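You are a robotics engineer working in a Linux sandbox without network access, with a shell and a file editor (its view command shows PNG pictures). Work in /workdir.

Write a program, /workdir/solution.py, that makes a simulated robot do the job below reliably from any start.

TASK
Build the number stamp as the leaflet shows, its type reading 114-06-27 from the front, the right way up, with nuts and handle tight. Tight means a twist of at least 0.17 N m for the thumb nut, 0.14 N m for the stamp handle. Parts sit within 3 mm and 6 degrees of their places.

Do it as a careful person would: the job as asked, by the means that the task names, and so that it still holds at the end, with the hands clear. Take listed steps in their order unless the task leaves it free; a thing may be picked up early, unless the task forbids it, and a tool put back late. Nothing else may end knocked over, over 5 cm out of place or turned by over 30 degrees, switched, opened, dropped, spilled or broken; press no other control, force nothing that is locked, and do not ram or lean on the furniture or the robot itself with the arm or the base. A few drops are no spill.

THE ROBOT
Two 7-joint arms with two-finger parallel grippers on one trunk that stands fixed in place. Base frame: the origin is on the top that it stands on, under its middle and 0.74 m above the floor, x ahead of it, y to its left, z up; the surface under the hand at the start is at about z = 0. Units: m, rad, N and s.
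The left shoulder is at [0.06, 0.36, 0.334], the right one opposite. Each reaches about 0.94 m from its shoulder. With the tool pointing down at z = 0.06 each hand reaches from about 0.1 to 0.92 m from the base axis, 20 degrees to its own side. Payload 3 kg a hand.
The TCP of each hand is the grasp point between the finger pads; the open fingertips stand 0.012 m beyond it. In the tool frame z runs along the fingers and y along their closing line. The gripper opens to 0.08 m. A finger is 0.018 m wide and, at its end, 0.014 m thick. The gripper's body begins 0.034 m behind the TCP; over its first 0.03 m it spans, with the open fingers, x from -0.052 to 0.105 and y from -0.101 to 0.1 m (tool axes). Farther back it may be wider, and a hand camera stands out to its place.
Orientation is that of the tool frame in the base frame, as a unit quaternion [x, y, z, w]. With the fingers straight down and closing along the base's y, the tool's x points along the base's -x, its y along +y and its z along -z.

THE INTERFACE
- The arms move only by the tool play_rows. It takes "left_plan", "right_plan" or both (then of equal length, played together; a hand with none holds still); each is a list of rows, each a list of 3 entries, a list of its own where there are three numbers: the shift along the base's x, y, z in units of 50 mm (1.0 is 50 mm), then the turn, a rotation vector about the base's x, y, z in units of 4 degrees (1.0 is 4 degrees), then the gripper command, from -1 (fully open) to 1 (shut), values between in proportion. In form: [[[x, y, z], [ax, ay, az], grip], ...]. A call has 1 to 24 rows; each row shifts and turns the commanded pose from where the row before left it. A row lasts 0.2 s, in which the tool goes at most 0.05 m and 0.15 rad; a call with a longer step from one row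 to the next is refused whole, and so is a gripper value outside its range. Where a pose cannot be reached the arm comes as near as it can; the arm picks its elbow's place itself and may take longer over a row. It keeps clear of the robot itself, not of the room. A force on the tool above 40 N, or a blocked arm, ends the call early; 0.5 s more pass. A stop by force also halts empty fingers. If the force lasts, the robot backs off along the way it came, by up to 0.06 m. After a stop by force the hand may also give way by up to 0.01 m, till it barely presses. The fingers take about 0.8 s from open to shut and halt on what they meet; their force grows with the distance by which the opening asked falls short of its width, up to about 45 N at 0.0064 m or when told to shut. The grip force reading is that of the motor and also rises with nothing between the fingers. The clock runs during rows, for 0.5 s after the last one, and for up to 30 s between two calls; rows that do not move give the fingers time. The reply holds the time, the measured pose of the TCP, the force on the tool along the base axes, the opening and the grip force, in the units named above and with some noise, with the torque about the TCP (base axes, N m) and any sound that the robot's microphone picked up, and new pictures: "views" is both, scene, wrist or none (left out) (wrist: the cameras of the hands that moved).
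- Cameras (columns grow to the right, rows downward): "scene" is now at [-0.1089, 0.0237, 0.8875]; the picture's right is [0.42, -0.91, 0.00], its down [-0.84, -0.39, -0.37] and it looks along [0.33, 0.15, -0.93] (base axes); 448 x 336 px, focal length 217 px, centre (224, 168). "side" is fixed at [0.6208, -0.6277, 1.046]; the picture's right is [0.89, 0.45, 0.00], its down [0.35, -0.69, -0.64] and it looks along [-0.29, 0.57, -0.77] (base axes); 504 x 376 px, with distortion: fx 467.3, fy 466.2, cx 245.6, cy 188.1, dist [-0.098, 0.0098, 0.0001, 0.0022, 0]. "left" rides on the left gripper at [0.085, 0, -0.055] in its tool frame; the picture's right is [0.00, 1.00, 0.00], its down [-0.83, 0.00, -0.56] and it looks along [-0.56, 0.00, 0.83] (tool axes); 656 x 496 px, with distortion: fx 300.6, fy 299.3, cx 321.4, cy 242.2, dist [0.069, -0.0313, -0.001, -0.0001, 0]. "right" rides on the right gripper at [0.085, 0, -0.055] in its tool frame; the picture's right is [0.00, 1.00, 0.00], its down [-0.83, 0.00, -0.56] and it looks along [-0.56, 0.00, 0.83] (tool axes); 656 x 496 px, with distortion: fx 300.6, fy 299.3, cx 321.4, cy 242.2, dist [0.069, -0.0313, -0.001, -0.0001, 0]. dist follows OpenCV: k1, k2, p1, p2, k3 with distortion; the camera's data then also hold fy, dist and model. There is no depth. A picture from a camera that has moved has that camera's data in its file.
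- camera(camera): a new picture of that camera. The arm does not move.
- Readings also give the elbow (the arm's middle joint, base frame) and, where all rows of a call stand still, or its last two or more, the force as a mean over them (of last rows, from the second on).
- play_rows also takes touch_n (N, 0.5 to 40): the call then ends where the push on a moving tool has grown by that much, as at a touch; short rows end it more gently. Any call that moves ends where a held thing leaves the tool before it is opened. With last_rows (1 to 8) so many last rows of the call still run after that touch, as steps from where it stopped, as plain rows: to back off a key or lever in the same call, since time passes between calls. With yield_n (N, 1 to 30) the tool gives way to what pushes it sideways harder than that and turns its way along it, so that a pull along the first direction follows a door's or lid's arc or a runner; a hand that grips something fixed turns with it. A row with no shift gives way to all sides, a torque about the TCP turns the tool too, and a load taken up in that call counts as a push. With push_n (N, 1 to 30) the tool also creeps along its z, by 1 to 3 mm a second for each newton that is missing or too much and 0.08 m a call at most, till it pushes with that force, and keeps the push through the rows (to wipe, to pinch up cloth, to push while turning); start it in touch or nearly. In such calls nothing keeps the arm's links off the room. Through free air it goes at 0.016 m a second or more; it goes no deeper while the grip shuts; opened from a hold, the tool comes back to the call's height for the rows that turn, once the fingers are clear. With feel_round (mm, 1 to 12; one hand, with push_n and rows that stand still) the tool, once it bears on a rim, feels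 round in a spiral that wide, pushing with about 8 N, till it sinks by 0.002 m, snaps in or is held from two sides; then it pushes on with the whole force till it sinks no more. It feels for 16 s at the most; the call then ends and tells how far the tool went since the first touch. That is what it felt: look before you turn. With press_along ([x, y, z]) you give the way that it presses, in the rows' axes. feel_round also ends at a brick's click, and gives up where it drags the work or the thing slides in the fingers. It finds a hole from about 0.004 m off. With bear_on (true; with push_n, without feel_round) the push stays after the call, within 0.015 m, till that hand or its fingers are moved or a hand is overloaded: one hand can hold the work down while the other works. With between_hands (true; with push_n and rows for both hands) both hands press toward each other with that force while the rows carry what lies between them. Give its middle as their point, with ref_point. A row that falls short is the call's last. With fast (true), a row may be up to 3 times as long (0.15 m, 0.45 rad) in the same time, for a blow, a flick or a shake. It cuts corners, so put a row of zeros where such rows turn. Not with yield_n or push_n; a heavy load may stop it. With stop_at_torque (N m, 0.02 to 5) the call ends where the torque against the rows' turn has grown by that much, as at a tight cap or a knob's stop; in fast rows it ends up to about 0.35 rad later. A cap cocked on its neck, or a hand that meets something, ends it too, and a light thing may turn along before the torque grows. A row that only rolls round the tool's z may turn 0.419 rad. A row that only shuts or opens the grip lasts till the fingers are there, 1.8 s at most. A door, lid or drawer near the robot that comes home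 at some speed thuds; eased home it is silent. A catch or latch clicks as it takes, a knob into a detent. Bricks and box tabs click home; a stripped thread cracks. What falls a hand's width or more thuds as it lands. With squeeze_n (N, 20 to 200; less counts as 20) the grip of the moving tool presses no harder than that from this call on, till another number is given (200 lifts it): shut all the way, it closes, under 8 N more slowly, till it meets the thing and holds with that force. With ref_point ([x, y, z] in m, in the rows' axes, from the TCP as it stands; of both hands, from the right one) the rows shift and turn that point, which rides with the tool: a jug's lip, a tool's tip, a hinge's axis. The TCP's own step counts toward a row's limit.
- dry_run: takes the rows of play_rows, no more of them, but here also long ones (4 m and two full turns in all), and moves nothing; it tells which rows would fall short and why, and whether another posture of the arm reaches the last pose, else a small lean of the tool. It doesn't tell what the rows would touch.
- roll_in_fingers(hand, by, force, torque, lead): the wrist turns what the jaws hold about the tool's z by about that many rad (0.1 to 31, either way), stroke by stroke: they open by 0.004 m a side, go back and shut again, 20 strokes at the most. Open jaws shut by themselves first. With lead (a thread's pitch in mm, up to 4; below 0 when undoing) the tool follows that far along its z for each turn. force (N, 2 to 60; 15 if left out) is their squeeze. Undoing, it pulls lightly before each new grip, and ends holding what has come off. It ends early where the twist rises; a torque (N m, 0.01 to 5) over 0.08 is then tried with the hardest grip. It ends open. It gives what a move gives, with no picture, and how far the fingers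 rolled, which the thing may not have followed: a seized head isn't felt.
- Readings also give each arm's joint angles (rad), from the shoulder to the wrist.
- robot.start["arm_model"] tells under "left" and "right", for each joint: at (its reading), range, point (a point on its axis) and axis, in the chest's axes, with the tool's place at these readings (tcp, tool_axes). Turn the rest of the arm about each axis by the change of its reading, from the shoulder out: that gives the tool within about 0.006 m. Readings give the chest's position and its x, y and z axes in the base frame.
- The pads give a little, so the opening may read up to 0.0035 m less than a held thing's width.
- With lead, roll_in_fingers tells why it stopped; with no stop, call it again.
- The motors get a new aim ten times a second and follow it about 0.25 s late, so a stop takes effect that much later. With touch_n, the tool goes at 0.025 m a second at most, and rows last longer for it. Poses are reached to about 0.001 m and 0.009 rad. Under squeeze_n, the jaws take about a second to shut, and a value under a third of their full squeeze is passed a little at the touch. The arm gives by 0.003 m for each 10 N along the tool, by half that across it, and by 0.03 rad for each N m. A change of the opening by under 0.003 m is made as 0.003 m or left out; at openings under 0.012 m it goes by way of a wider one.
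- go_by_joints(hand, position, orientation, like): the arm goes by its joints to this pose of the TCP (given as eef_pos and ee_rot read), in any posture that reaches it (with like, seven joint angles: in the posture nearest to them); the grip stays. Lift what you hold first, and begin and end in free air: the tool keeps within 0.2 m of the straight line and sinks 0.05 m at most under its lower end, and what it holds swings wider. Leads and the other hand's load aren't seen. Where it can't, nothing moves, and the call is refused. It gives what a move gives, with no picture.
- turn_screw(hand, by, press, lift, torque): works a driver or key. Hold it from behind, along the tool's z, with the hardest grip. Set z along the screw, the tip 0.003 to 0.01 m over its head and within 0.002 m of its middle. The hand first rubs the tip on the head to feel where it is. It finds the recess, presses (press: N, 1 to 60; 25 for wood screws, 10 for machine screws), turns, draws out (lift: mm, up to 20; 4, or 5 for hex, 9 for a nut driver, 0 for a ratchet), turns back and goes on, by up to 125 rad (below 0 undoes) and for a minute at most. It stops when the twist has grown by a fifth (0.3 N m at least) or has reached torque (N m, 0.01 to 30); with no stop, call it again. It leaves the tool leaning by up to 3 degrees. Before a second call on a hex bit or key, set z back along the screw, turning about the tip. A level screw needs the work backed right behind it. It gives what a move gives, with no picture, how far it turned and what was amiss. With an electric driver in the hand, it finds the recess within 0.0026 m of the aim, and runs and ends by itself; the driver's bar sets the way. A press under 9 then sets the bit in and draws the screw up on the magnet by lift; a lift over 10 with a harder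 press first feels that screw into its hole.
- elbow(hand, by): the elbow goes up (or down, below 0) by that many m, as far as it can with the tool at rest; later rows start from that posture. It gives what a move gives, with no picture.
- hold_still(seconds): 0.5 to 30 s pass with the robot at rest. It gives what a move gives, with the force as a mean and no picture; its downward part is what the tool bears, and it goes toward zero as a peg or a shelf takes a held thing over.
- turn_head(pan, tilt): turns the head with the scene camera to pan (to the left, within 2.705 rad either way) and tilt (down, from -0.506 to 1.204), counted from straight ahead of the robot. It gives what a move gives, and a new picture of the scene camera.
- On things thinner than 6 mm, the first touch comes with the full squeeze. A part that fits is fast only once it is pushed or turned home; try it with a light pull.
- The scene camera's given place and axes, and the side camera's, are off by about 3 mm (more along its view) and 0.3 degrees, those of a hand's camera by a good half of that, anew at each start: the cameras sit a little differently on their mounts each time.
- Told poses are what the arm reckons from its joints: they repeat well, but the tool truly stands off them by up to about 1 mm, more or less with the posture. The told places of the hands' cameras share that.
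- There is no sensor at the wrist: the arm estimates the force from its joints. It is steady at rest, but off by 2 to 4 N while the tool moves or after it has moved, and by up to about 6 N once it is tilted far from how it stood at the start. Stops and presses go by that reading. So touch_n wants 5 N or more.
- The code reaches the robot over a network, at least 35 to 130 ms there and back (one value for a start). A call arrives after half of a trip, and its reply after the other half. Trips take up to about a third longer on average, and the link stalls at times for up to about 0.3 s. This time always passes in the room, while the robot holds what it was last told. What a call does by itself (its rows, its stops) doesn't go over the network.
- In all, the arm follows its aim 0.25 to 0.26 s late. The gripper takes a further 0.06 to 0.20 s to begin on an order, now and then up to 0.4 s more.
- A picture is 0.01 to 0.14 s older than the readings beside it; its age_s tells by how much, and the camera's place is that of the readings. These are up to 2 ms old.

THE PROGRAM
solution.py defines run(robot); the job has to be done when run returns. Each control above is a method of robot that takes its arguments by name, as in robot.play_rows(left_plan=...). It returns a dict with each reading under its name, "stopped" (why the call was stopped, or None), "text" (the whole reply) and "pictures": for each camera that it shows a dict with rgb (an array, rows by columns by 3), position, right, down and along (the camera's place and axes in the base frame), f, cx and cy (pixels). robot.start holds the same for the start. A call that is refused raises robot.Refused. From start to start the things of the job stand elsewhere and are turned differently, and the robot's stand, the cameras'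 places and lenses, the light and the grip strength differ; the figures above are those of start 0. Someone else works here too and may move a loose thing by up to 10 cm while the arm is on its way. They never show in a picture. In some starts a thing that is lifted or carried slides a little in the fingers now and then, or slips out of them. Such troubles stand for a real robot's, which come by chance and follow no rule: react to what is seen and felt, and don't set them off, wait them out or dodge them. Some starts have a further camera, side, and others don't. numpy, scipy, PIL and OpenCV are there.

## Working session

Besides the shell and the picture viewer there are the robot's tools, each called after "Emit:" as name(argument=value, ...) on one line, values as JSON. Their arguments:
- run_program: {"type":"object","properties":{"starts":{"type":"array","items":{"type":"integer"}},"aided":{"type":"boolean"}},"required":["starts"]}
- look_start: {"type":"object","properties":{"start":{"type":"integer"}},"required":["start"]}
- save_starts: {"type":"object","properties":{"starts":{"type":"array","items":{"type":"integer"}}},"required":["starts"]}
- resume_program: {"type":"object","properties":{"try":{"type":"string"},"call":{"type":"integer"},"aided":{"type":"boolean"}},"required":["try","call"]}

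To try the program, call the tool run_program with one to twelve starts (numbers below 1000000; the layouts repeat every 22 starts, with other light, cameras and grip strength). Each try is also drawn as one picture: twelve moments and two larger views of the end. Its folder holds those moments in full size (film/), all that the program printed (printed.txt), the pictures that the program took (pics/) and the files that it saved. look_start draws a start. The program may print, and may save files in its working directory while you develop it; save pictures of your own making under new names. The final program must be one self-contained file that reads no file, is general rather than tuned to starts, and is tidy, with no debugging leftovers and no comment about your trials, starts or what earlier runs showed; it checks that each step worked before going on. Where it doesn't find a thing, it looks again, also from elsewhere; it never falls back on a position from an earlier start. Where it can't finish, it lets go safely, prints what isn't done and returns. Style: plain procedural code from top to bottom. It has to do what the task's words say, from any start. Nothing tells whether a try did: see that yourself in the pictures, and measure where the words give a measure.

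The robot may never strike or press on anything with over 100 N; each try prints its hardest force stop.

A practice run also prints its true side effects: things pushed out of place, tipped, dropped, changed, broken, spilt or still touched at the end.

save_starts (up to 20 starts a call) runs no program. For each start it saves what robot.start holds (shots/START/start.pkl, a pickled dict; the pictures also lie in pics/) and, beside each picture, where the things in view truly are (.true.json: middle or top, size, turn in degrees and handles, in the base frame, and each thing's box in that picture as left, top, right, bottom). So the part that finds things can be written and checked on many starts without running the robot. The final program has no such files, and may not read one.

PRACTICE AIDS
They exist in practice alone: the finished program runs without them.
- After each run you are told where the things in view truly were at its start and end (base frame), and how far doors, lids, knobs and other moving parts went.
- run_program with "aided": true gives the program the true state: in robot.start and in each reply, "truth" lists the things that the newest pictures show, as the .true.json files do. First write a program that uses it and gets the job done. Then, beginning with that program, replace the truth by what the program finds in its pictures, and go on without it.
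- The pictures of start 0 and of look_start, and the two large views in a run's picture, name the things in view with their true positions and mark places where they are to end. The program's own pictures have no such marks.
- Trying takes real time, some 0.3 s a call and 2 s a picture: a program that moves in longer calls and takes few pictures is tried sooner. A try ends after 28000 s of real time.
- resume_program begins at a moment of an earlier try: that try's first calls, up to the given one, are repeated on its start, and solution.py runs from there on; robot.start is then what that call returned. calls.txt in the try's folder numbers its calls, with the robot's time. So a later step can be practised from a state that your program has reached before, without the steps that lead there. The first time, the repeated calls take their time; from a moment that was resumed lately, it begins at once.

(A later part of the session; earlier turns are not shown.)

View /tmp/scenes0.png

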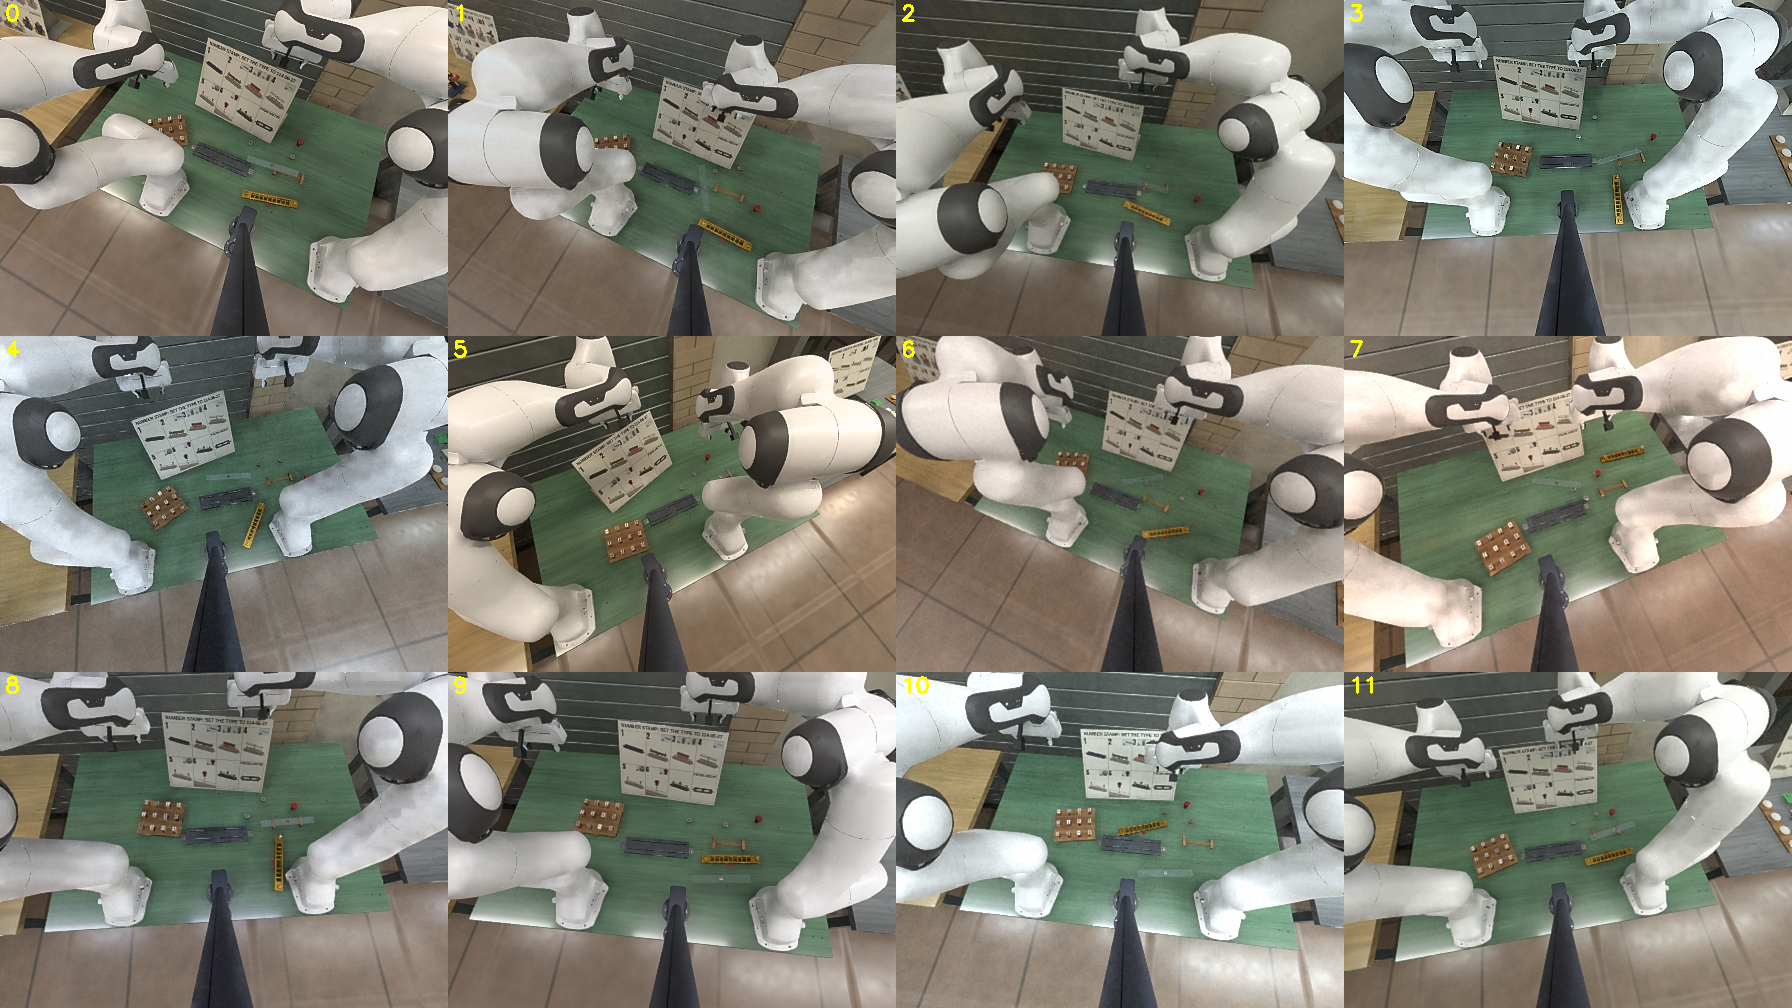

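View /tmp/scenes1.png

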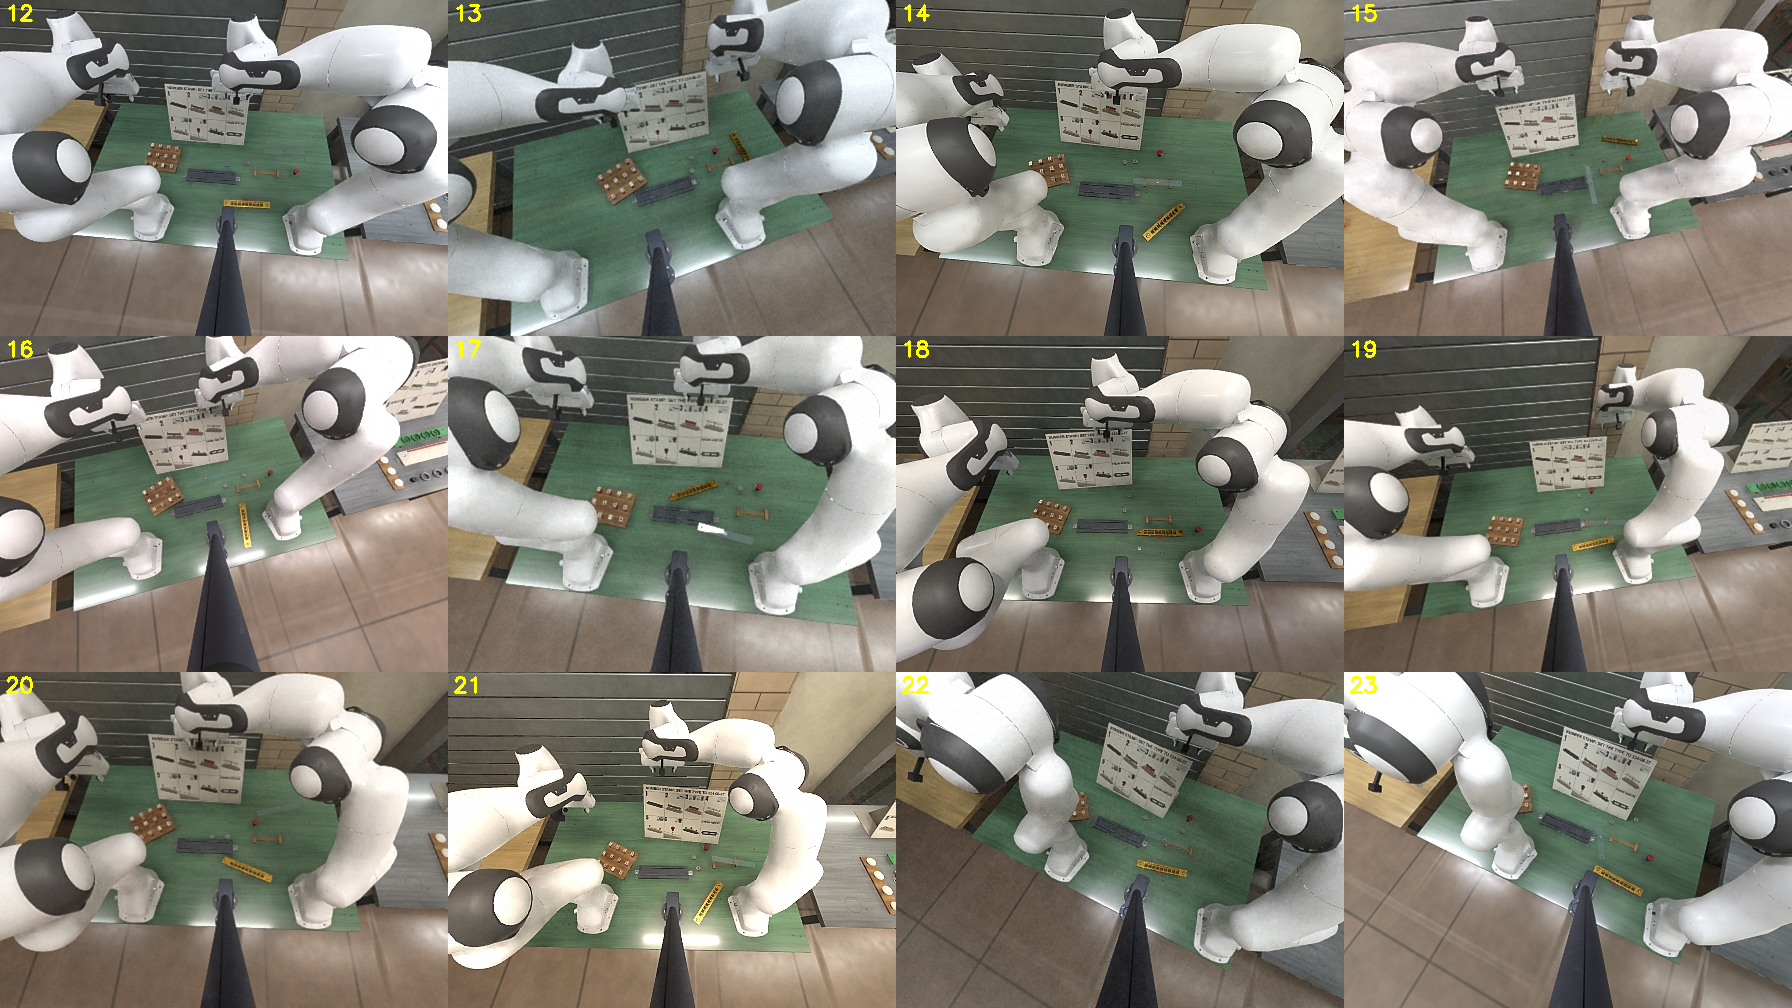

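Emit:
look_start(start=3)

```text
clock: 0.0
left_eef_pos: [0.5746, 0.3949, 0.2929]
left_ee_rot: [0.0, 1.0, 0.0, 0.0]
left_contact_force: [0.0, 0.0, -0.1]
left_moment: [0.0, 0.0, 0.01]
left_opening: 0.08
left_grasp_force: 0.0
left_joint angles: [-0.07, -0.051, 0.002, 2.236, 0.0, 0.956, -0.068]
left_elbow: [0.126, 0.364, 0.654]
right_eef_pos: [0.6116, -0.1221, 0.2482]
right_ee_rot: [0.0, 1.0, 0.0, 0.0]
right_contact_force: [0.3, 0.0, -0.1]
right_moment: [0.01, 0.02, 0.02]
right_opening: 0.08
right_grasp_force: 0.2
right_joint angles: [0.339, 0.246, 0.072, 1.972, -0.023, 0.925, 0.422]
right_elbow: [0.206, -0.302, 0.621]
chest position: [0.0001, 0.0, 0.334]
chest axes: [[1.0, 0.0, 0.0], [0.0, 1.0, 0.0], [0.0, 0.0, 1.0]]
head pan, tilt: [-0.037, 1.225]
pictures: runs/003_start3/pics/000_scene.png, runs/003_start3/pics/000_right.png, runs/003_start3/pics/000_left.png, runs/003_start3/pics/000_side.png
```

```bash
cd /workdir; python3 -c "
import pickle, json, numpy as np, cv2, glob
ims=[]
for s in [2,8,9,12,14,20]:
    S=pickle.load(open(f'shots/{s}/start.pkl','rb'))
    ims.append(S['pictures']['right']['rgb'][::-1,::-1].copy())
g=np.vstack([np.hstack(ims[r*3:r*3+3]) for r in range(2)])
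cv2.imwrite(f'/tmp/a.png',g[...,::-1])
"; cat shots/19/pics/*.true.json | tr '{' '\n' | grep -v 'number type' | cut -c1-250 | sort | uniq | head -40
```

```text
"name": "dash type", "centre": [0.202, 0.284, 0.023], "size": [0.014, 0.02, 0.036], "yaw": -103.0, "tilt": 0, "foot_top_z": [0.005, 0.041], "box": [140, 85, 149, 96]}, 
"name": "dash type", "centre": [0.202, 0.284, 0.023], "size": [0.014, 0.02, 0.036], "yaw": -103.0, "tilt": 0, "foot_top_z": [0.005, 0.041]}, 
"name": "dash type", "centre": [0.332, 0.348, 0.023], "size": [0.014, 0.02, 0.036], "yaw": -103.0, "tilt": 0, "foot_top_z": [0.005, 0.041], "box": [187, 68, 196, 79]}, 
"name": "dash type", "centre": [0.332, 0.348, 0.023], "size": [0.014, 0.02, 0.036], "yaw": -103.0, "tilt": 0, "foot_top_z": [0.005, 0.041]}, 
"name": "stamp cover", "centre": [0.233, -0.267, 0.02], "size": [0.228, 0.03, 0.015], "yaw": 83.0, "tilt": 0, "foot_top_z": [0.012, 0.027], "box": [121, 219, 158, 319]}, 
"name": "stamp cover", "centre": [0.233, -0.267, 0.02], "size": [0.228, 0.03, 0.015], "yaw": 83.0, "tilt": 0, "foot_top_z": [0.012, 0.027], "box": [242, 184, 279, 189]}, 
"name": "stamp cover", "centre": [0.233, -0.267, 0.02], "size": [0.228, 0.03, 0.015], "yaw": 83.0, "tilt": 0, "foot_top_z": [0.012, 0.027]}, 
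"name": "stamp frame", "centre": [0.132, -0.176, 0.023], "size": [0.228, 0.046, 0.046], "yaw": 95.0, "tilt": 0, "foot_top_z": [0.0, 0.046], "box": [228, 200, 271, 216]}, 
"name": "stamp frame", "centre": [0.132, -0.176, 0.023], "size": [0.228, 0.046, 0.046], "yaw": 95.0, "tilt": 0, "foot_top_z": [0.0, 0.046], "box": [82, 186, 109, 283]}, 
"name": "stamp frame", "centre": [0.132, -0.176, 0.023], "size": [0.228, 0.046, 0.046], "yaw": 95.0, "tilt": 0, "foot_top_z": [0.0, 0.046]}, 
"name": "stamp handle", "centre": [0.446, -0.232, 0.018], "size": [0.03, 0.03, 0.036], "yaw": -31.0, "tilt": 0, "foot_top_z": [0.0, 0.036], "box": [238, 234, 253, 253]}, 
"name": "stamp handle", "centre": [0.446, -0.232, 0.018], "size": [0.03, 0.03, 0.036], "yaw": -31.0, "tilt": 0, "foot_top_z": [0.0, 0.036]}, 
"name": "stamp leaflet", "centre": [0.586, -0.111, 0.133], "size": [0.42, 0.193, 0.265], "yaw": -92.0, "tilt": 0, "foot_top_z": [0.0, 0.265], "box": [-23, 118, 71, 268]}, 
"name": "stamp leaflet", "centre": [0.586, -0.111, 0.133], "size": [0.42, 0.193, 0.265], "yaw": -92.0, "tilt": 0, "foot_top_z": [0.0, 0.265], "box": [186, 100, 263, 156]}, 
"name": "stamp leaflet", "centre": [0.586, -0.111, 0.133], "size": [0.42, 0.193, 0.265], "yaw": -92.0, "tilt": 0, "foot_top_z": [0.0, 0.265], "box": [256, 55, 371, 284]}, 
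"name": "stamp leaflet", "centre": [0.586, -0.111, 0.133], "size": [0.42, 0.193, 0.265], "yaw": -92.0, "tilt": 0, "foot_top_z": [0.0, 0.265], "box": [355, -20, 666, 173]}, 
"name": "thumb nut", "centre": [0.327, -0.177, 0.008], "size": [0.023, 0.023, 0.015], "yaw": 130.0, "tilt": 0, "foot_top_z": [0.0, 0.015], "box": [182, 223, 193, 234]}, 
"name": "thumb nut", "centre": [0.327, -0.177, 0.008], "size": [0.023, 0.023, 0.015], "yaw": 130.0, "tilt": 0, "foot_top_z": [0.0, 0.015]}, 
"name": "thumb nut", "centre": [0.43, -0.15, 0.008], "size": [0.023, 0.023, 0.015], "yaw": 138.0, "tilt": 0, "foot_top_z": [0.0, 0.015], "box": [230, 210, 240, 221]}, 
"name": "thumb nut", "centre": [0.43, -0.15, 0.008], "size": [0.023, 0.023, 0.015], "yaw": 138.0, "tilt": 0, "foot_top_z": [0.0, 0.015]}, 
"name": "type rack", "centre": [0.262, 0.294, 0.008], "size": [0.18, 0.16, 0.016], "yaw": -103.0, "tilt": 0, "foot_top_z": [0.0, 0.016], "box": [129, 68, 202, 119]}]}
"name": "type rack", "centre": [0.262, 0.294, 0.008], "size": [0.18, 0.16, 0.016], "yaw": -103.0, "tilt": 0, "foot_top_z": [0.0, 0.016], "box": [142, 180, 180, 211]}]}
"name": "type rack", "centre": [0.262, 0.294, 0.008], "size": [0.18, 0.16, 0.016], "yaw": -103.0, "tilt": 0, "foot_top_z": [0.0, 0.016]}]}
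"time_s": 0.0, "things": [
```

View /tmp/a.png

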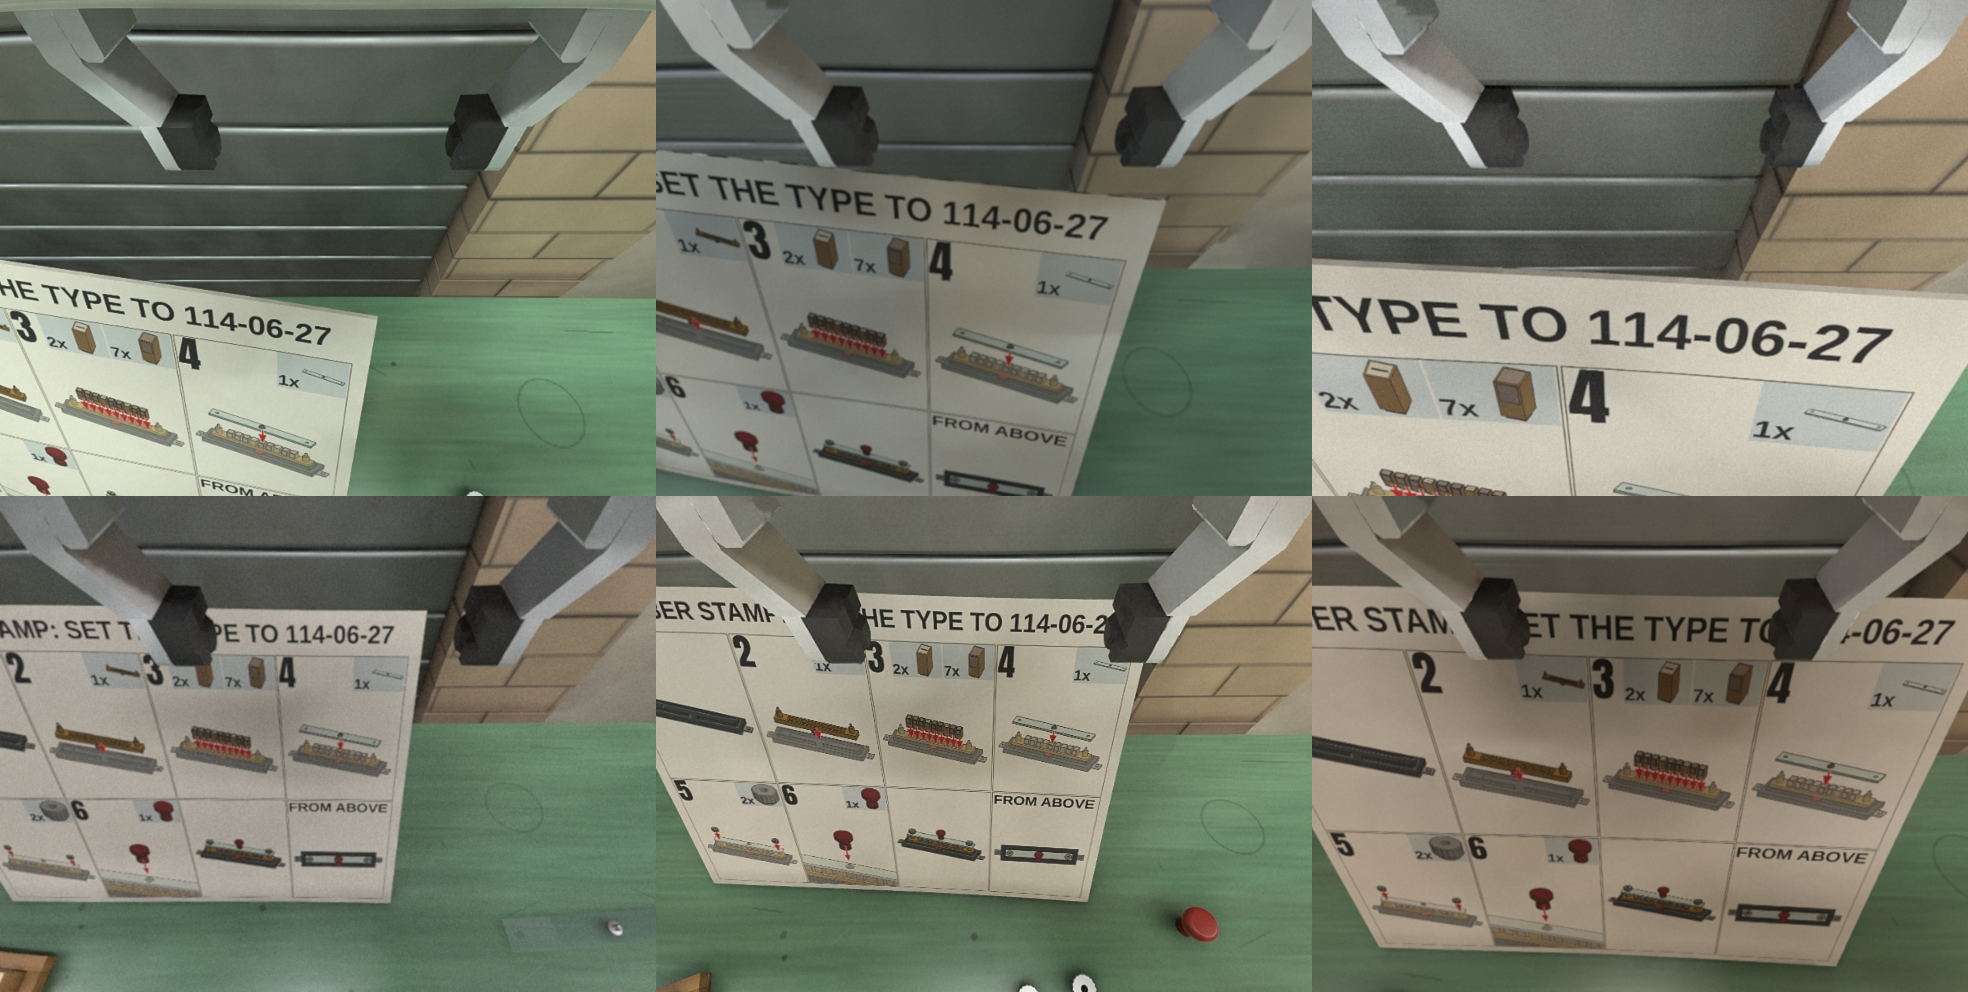

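```bash
mkdir -p /workdir/dev; cd /workdir/dev; cat > explib.py <<'EOF'
import numpy as np, cv2, pickle, json
from scipy.spatial.transform import Rotation as Rot
S = {}
DOWN = np.diag([-1.0, 1.0, -1.0])
CAM_P = np.array([0.085, 0, -0.055])
CAM_R = np.array([[0, 1, 0], [-0.8264, 0, -0.5632], [-0.5632, 0, 0.8264]]).T
def rz(a): return Rot.from_rotvec([0, 0, a]).as_matrix()
def ry(a): return Rot.from_rotvec([0, a, 0]).as_matrix()
def rx(a): return Rot.from_rotvec([a, 0, 0]).as_matrix()
def init(robot):
    S['robot'] = robot; S['r'] = robot.start; S['grip'] = {'left': -1.0, 'right': -1.0}; S['n'] = 0
def pose(h):
    r = S['r']; return np.array(r[h + '_eef_pos'], float), Rot.from_quat(r[h + '_ee_rot']).as_matrix()
def play(h, rows, **kw):
    r = S['robot'].play_rows(**{h + '_plan': rows}, **kw); S['r'] = r
    if r['stopped']: print('STOPPED', r['stopped'])
    return r
def move(h, p, Rm=None, step=0.045, turn=0.14, grip=None, **kw):
    p0, R0 = pose(h)
    if Rm is None: Rm = R0
    if grip is not None: S['grip'][h] = grip
    d = np.array(p) - p0; w = Rot.from_matrix(Rm @ R0.T).as_rotvec()
    n = int(max(1, np.ceil(np.linalg.norm(d) / step), np.ceil(np.linalg.norm(w) / turn)))
    rows = [[list(d / n / 0.05), list(w / n / np.radians(4)), S['grip'][h]]] * n
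    for i in range(0, n, 24):
        r = play(h, rows[i:i + 24], **kw)
        if r['stopped']: break
    return r
def snap(h, name):
    r = S['robot'].camera(camera=h)
    pic = dict(r['pictures'][h])
    if h != 'scene' and h != 'side':
        pic['tcp'], pic['R'] = pose(h)
    pic['truth'] = r.get('truth')
    S['n'] += 1
    pickle.dump(pic, open(f"snap_{S['n']:03d}_{name}.pkl", 'wb'))
    cv2.imwrite(f"snap_{S['n']:03d}_{name}.png", pic['rgb'][::-1, ::-1, ::-1] if 'tcp' in pic else pic['rgb'][..., ::-1])
    return pic
def view(h, target, dist, yaw=0.0, pitch=0.0):
    """pitch: tool tilt; 0.598 makes the camera look straight down"""
    Rm = rz(yaw) @ ry(pitch) @ DOWN
    along = Rm @ CAM_R[:, 2]
    c = np.array(target) - dist * along
    return c - Rm @ CAM_P, Rm
EOF
cat > e1.py <<'EOF'
def run(robot):
    init(robot)
    print([a for a in dir(robot) if not a.startswith('__')])
    print(robot.start.keys())
    for t in robot.start['truth']: print(t)
    r = move('left', [0.35, 0.5, 0.35]); print(r['text'])
    r = robot.camera(camera='left'); print(r.keys()); print(r['text'])
    # leaflet
    move('right', [0.35, -0.15, 0.35])
    for y in [0.07, -0.03, -0.13]:
        for z in [0.2, 0.1]:
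            p, Rm = view('right', [0.50 + (z - 0.1) * 0.4, y, z], 0.17, np.radians(-8), -0.4)
            print(p); r = move('right', p, Rm); print(pose('right')[0])
            snap('right', 'leaf')
    move('right', [0.3, -0.1, 0.25], DOWN)
    for tgt in [[0.25, 0.0, 0.01], [0.113, -0.236, 0.03], [0.286, -0.305, 0.02], [0.36, -0.17, 0.01]]:
        for d, yaw, pitch in [(0.25, 0, 0.598), (0.17, 0, 0)]:
            p, Rm = view('right', tgt, d, yaw, pitch)
            print(p); r = move('right', p, Rm); print(pose('right')[0], r['right_joint angles'])
            snap('right', 'part')
    move('right', [0.3, -0.4, 0.3], DOWN)
    for d, yaw, pitch in [(0.25, 0, 0.598), (0.17, 0, 0.598), (0.17, 0, 0)]:
        p, Rm = view('left', [0.34, 0.233, 0.04], d, yaw, pitch)
        print(p); r = move('left', p, Rm); print(pose('left')[0], r['left_joint angles'])
        snap('left', 'type')
EOF
cat explib.py e1.py > ../solution.py
```

```text
(no output)
```

Emit:
run_program(starts=[8], aided=true)

```text
start 8: the program ran to its end; ended at 37 s after 39 calls; force stops 0; side effects: none; picture: runs/004_start8/film.png
truly, at the start (base frame, m): stamp frame middle [0.113, -0.236, 0.023], turned 171.0 degrees; number type middle [0.338, 0.257, 0.023], turned -99.0 degrees; number type middle [0.386, 0.203, 0.023], turned -99.0 degrees; number type middle [0.268, 0.174, 0.023], turned -99.0 degrees; dash type middle [0.4, 0.294, 0.023], turned -99.0 degrees; number type middle [0.289, 0.311, 0.023], turned -99.0 degrees; number type middle [0.324, 0.166, 0.023], turned -99.0 degrees; dash type middle [0.275, 0.22, 0.023], turned -99.0 degrees; number type middle [0.393, 0.249, 0.023], turned -99.0 degrees; number type middle [0.345, 0.303, 0.023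], turned -99.0 degrees; stamp cover middle [0.286, -0.305, 0.02], turned -88.0 degrees; thumb nut middle [0.403, -0.215, 0.008], turned -87.0 degrees; thumb nut middle [0.323, -0.135, 0.008], turned -114.0 degrees; stamp handle middle [0.355, -0.342, 0.018], turned 95.0 degrees; stamp leaflet middle [0.566, -0.018, 0.133], turned -98.0 degrees; spare type middle [0.379, 0.158, 0.023], turned -99.0 degrees
truly, at the end (base frame, m): stamp frame middle [0.113, -0.236, 0.023], turned 171.0 degrees; number type middle [0.338, 0.257, 0.023], turned -99.0 degrees; number type middle [0.386, 0.203, 0.023], turned -99.0 degrees; number type middle [0.268, 0.174, 0.023], turned -99.0 degrees; dash type middle [0.4, 0.294, 0.023], turned -99.0 degrees; number type middle [0.289, 0.311, 0.023], turned -99.0 degrees; number type middle [0.324, 0.166, 0.023], turned -99.0 degrees; dash type middle [0.275, 0.22, 0.023], turned -99.0 degrees; number type middle [0.393, 0.249, 0.023], turned -99.0 degrees; number type middle [0.345, 0.303, 0.023], turned -99.0 degrees; stamp cover middle [0.286, -0.305, 0.02], turned -88.0 degrees; thumb nut middle [0.403, -0.215, 0.008], turned -87.0 degrees; thumb nut middle [0.323, -0.135, 0.008], turned -114.0 degrees; stamp handle middle [0.355, -0.342, 0.018], turned 95.0 degrees; spare type middle [0.331, 0.212, 0.023], turned -99.0 degrees; spare type middle [0.282, 0.265, 0.023], turned -99.0 degrees
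_z': [0.005, 0.041]}
clock: 1.9
left_eef_pos: [0.3488, 0.4991, 0.35]
left_ee_rot: [0.001, 1.0, -0.002, 0.002]
left_contact_force: [-0.9, 0.7, -1.0]
left_moment: [-0.01, -0.13, -0.02]
left_opening: 0.0799
left_grasp_force: 0.1
left_joint angles: [-0.166, -0.773, -0.251, 2.693, -0.182, 1.211, -0.283]
left_elbow: [-0.105, 0.353, 0.616]
right_eef_pos: [0.5797, -0.159, 0.3102]
right_ee_rot: [0.0, 1.0, 0.0, 0.0]
right_contact_force: [-0.3, 1.8, 0.4]
right_moment: [-0.16, -0.02, -0.02]
right_opening: 0.0799
right_grasp_force: 0.1
right_joint angles: [0.284, 0.051, 0.086, 2.066, -0.005, 1.026, 0.372]
right_elbow: [0.152, -0.326, 0.646]
left joints allow a turn about the tool's z of: [4.189, -3.491]
chest position: [-0.0001, -0.0, 0.334]
chest axes: [[1.0, 0.0001, 0.0], [-0.0001, 1.0, 0.0], [0.0, 0.0, 1.0]]
head pan, tilt: [-0.065, 1.213]
dict_keys(['stopped', 'text', 'taken', 'truth', 'pictures'])
taken
[0.49723381 0.0760104  0.27455575]
[0.497  0.0764 0.2743]
[0.45723381 0.0760104  0.17455575]
[0.4568 0.0761 0.1751]
[ 0.49723381 -0.0239896   0.27455575]
[ 0.4977 -0.0245  0.2754]
[ 0.45723381 -0.0239896   0.17455575]
[ 0.4565 -0.0234  0.1743]
[ 0.49723381 -0.1239896   0.27455575]
[ 0.4975 -0.1237  0.2739]
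[ 0.45723381 -0.1239896   0.17455575]
[ 0.4573 -0.1238  0.1752]
[0.28923274 0.         0.16670671]
[2.895e-01 2.000e-04 1.670e-01] [0.723, 0.141, 0.12, 2.347, 0.459, 1.126, 0.545]
[0.239256 0.       0.095488]
[ 0.2392 -0.0003  0.0954] [0.934, 0.101, 0.164, 2.716, -0.052, 0.328, 1.145]
[ 0.15223274 -0.236       0.18670671]
[ 0.158  -0.2215  0.18  ] [-0.264, -1.178, 1.08, 3.035, 0.958, 1.782, -0.155]
[ 0.102256 -0.236     0.115488]
[ 0.158  -0.2215  0.1802] [-0.264, -1.175, 1.079, 3.033, 0.955, 1.78, -0.154]
[ 0.32523274 -0.305       0.17670671]
[ 0.3251 -0.3046  0.1767] [-1.15, -0.719, 1.351, 2.658, 0.635, 1.463, -0.436]
[ 0.275256 -0.305     0.105488]
[ 0.2869 -0.3054  0.1237] [-0.745, -1.154, 1.422, 3.035, 1.285, 1.286, -0.597]
[ 0.39923274 -0.17        0.16670671]
[ 0.3999 -0.1697  0.1668] [-1.349, -0.895, 1.66, 2.278, 0.881, 1.672, -0.293]
[ 0.349256 -0.17      0.095488]
[ 0.3491 -0.1696  0.0954] [-0.784, -0.988, 1.676, 2.761, 1.424, 0.993, -0.33]
[0.37923274 0.233      0.19670671]
[0.3791 0.2346 0.1971] [0.152, -0.051, 0.136, 2.478, 0.175, 1.295, 0.19]
[0.37924943 0.233      0.11670146]
[0.3794 0.2319 0.1165] [0.159, 0.143, 0.141, 2.506, 0.171, 1.075, 0.18]
[0.329256 0.233    0.125488]
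[0.3294 0.2334 0.1253] [0.065, -0.297, 0.494, 3.035, 0.377, 0.393, 0.187]
```

```bash
cd /workdir/runs/004_start8; ls . pics film; cat > /workdir/dev/mont.py <<'EOF'
import sys, cv2, numpy as np
out=sys.argv[1]; cols=int(sys.argv[2]); sc=float(sys.argv[3]); fs=sys.argv[4:]
ims=[cv2.imread(f) for f in fs]
ims=[cv2.resize(i,None,fx=sc,fy=sc,interpolation=cv2.INTER_CUBIC if sc>1 else cv2.INTER_AREA) for i in ims]
H=max(i.shape[0] for i in ims); W=max(i.shape[1] for i in ims)
rows=(len(ims)+cols-1)//cols
g=np.zeros((rows*H,cols*W,3),np.uint8)
for k,(i,f) in enumerate(zip(ims,fs)):
    i=i.copy(); cv2.putText(i,'/'.join(f.split('/')[-2:])[-34:],(3,14),0,0.45,(0,255,255),1)
    g[k//cols*H:k//cols*H+i.shape[0],k%cols*W:k%cols*W+i.shape[1]]=i
cv2.imwrite(out,g)
EOF
python3 /workdir/dev/mont.py /tmp/a.png 3 1 snap_00[1-6]*.png;  python3 /workdir/dev/mont.py /tmp/b.png 3 1 snap_00[7-9]*.png snap_01[1-7]*png; head -c 1500 printed.txt; head -20 calls.txt
```

```text
.:
calls.txt
film
film.png
pics
printed.txt
snap_001_leaf.pkl
snap_001_leaf.png
snap_002_leaf.pkl
snap_002_leaf.png
snap_003_leaf.pkl
snap_003_leaf.png
snap_004_leaf.pkl
snap_004_leaf.png
snap_005_leaf.pkl
snap_005_leaf.png
snap_006_leaf.pkl
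snap_006_leaf.png
snap_007_part.pkl
snap_007_part.png
snap_008_part.pkl
snap_008_part.png
snap_009_part.pkl
snap_009_part.png
snap_010_part.pkl
snap_010_part.png
snap_011_part.pkl
snap_011_part.png
snap_012_part.pkl
snap_012_part.png
snap_013_part.pkl
snap_013_part.png
snap_014_part.pkl
snap_014_part.png
snap_015_type.pkl
snap_015_type.png
snap_016_type.pkl
snap_016_type.png
snap_017_type.pkl
snap_017_type.png
solution.py

film:
00_0s.png
01_6s.png
02_6s.png
03_12s.png
04_18s.png
05_18s.png
06_23s.png
07_23s.png
08_28s.png
09_35s.png
10_35s.png
11_37s.png

pics:
000_left.json
000_left.png
000_right.json
000_right.png
000_scene.json
000_scene.png
000_side.json
000_side.png
002_left.json
002_left.png
006_right.json
006_right.png
008_right.json
008_right.png
010_right.json
010_right.png
012_right.json
012_right.png
015_right.json
015_right.png
017_right.json
017_right.png
020_right.json
020_right.png
023_right.json
023_right.png
025_right.json
025_right.png
027_right.json
027_right.png
030_right.json
030_right.png
032_right.json
032_right.png
034_right.json
034_right.png
036_right.json
036_right.png
040_left.json
040_left.png
043_left.json
043_left.png
045_left.json
045_left.png
['Refused', '_answer', '_n', 'start']
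dict_keys(['stopped', 'text', 'clock', 'left_eef_pos', 'left_ee_rot', 'left_contact_force', 'left_moment', 'left_opening', 'left_grasp_force', 'left_joint angles', 'left_elbow', 'right_eef_pos', 'right_ee_rot', 'right_contact_force', 'right_moment', 'right_opening', 'right_grasp_force', 'right_joint angles', 'right_elbow', 'chest position', 'chest axes', 'head pan, tilt', 'truth', 'pictures', 'arm_model'])
{'name': 'stamp frame', 'centre': [0.113, -0.236, 0.023], 'size': [0.228, 0.046, 0.046], 'yaw': 171.0, 'tilt': 0, 'foot_top_z': [0.0, 0.046]}
{'name': 'number type', 'centre': [0.338, 0.257, 0.023], 'size': [0.014, 0.02, 0.036], 'yaw': -99.0, 'tilt': 0, 'foot_top_z': [0.005, 0.041]}
{'name': 'number type', 'centre': [0.386, 0.203, 0.023], 'size': [0.014, 0.02, 0.036], 'yaw': -99.0, 'tilt': 0, 'foot_top_z': [0.005, 0.041]}
{'name': 'number type', 'centre': [0.268, 0.174, 0.023], 'size': [0.014, 0.02, 0.036], 'yaw': -99.0, 'tilt': 0, 'foot_top_z': [0.005, 0.041]}
{'name': 'dash type', 'centre': [0.4, 0.294, 0.023], 'size': [0.014, 0.02, 0.036], 'yaw': -99.0, 'tilt': 0, 'foot_top_z': [0.005, 0.041]}
{'name': 'number type', 'centre': [0.289, 0.311, 0.023], 'size': [0.014, 0.02, 0.036], 'yaw': -99.0, 'tilt': 0, 'foot_top_z': [0.005, 0.041]}
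{'name': 'number type', 'centre': [0.324, 0.166, 0.023], 'size': [0.014, 0.02, 0.036], 'yaw': -99.0, 'tilt': 0, 'foot_top_z': [0.005, 0.041]}
{'name': 'dash type', 'centre': [0.275, 0.22, 0.023], 'size': 1 1.9 s play_rows
2 2.0 s camera
3 4.0 s play_rows
4 6.2 s play_rows
5 6.2 s camera
6 7.4 s play_rows
7 7.5 s camera
8 8.9 s play_rows
9 9.0 s camera
10 10.2 s play_rows
11 10.3 s camera
12 11.8 s play_rows
13 11.9 s camera
14 13.1 s play_rows
15 13.2 s camera
16 14.7 s play_rows
17 16.3 s play_rows
18 16.4 s camera
19 18.0 s play_rows
20 18.1 s camera
```

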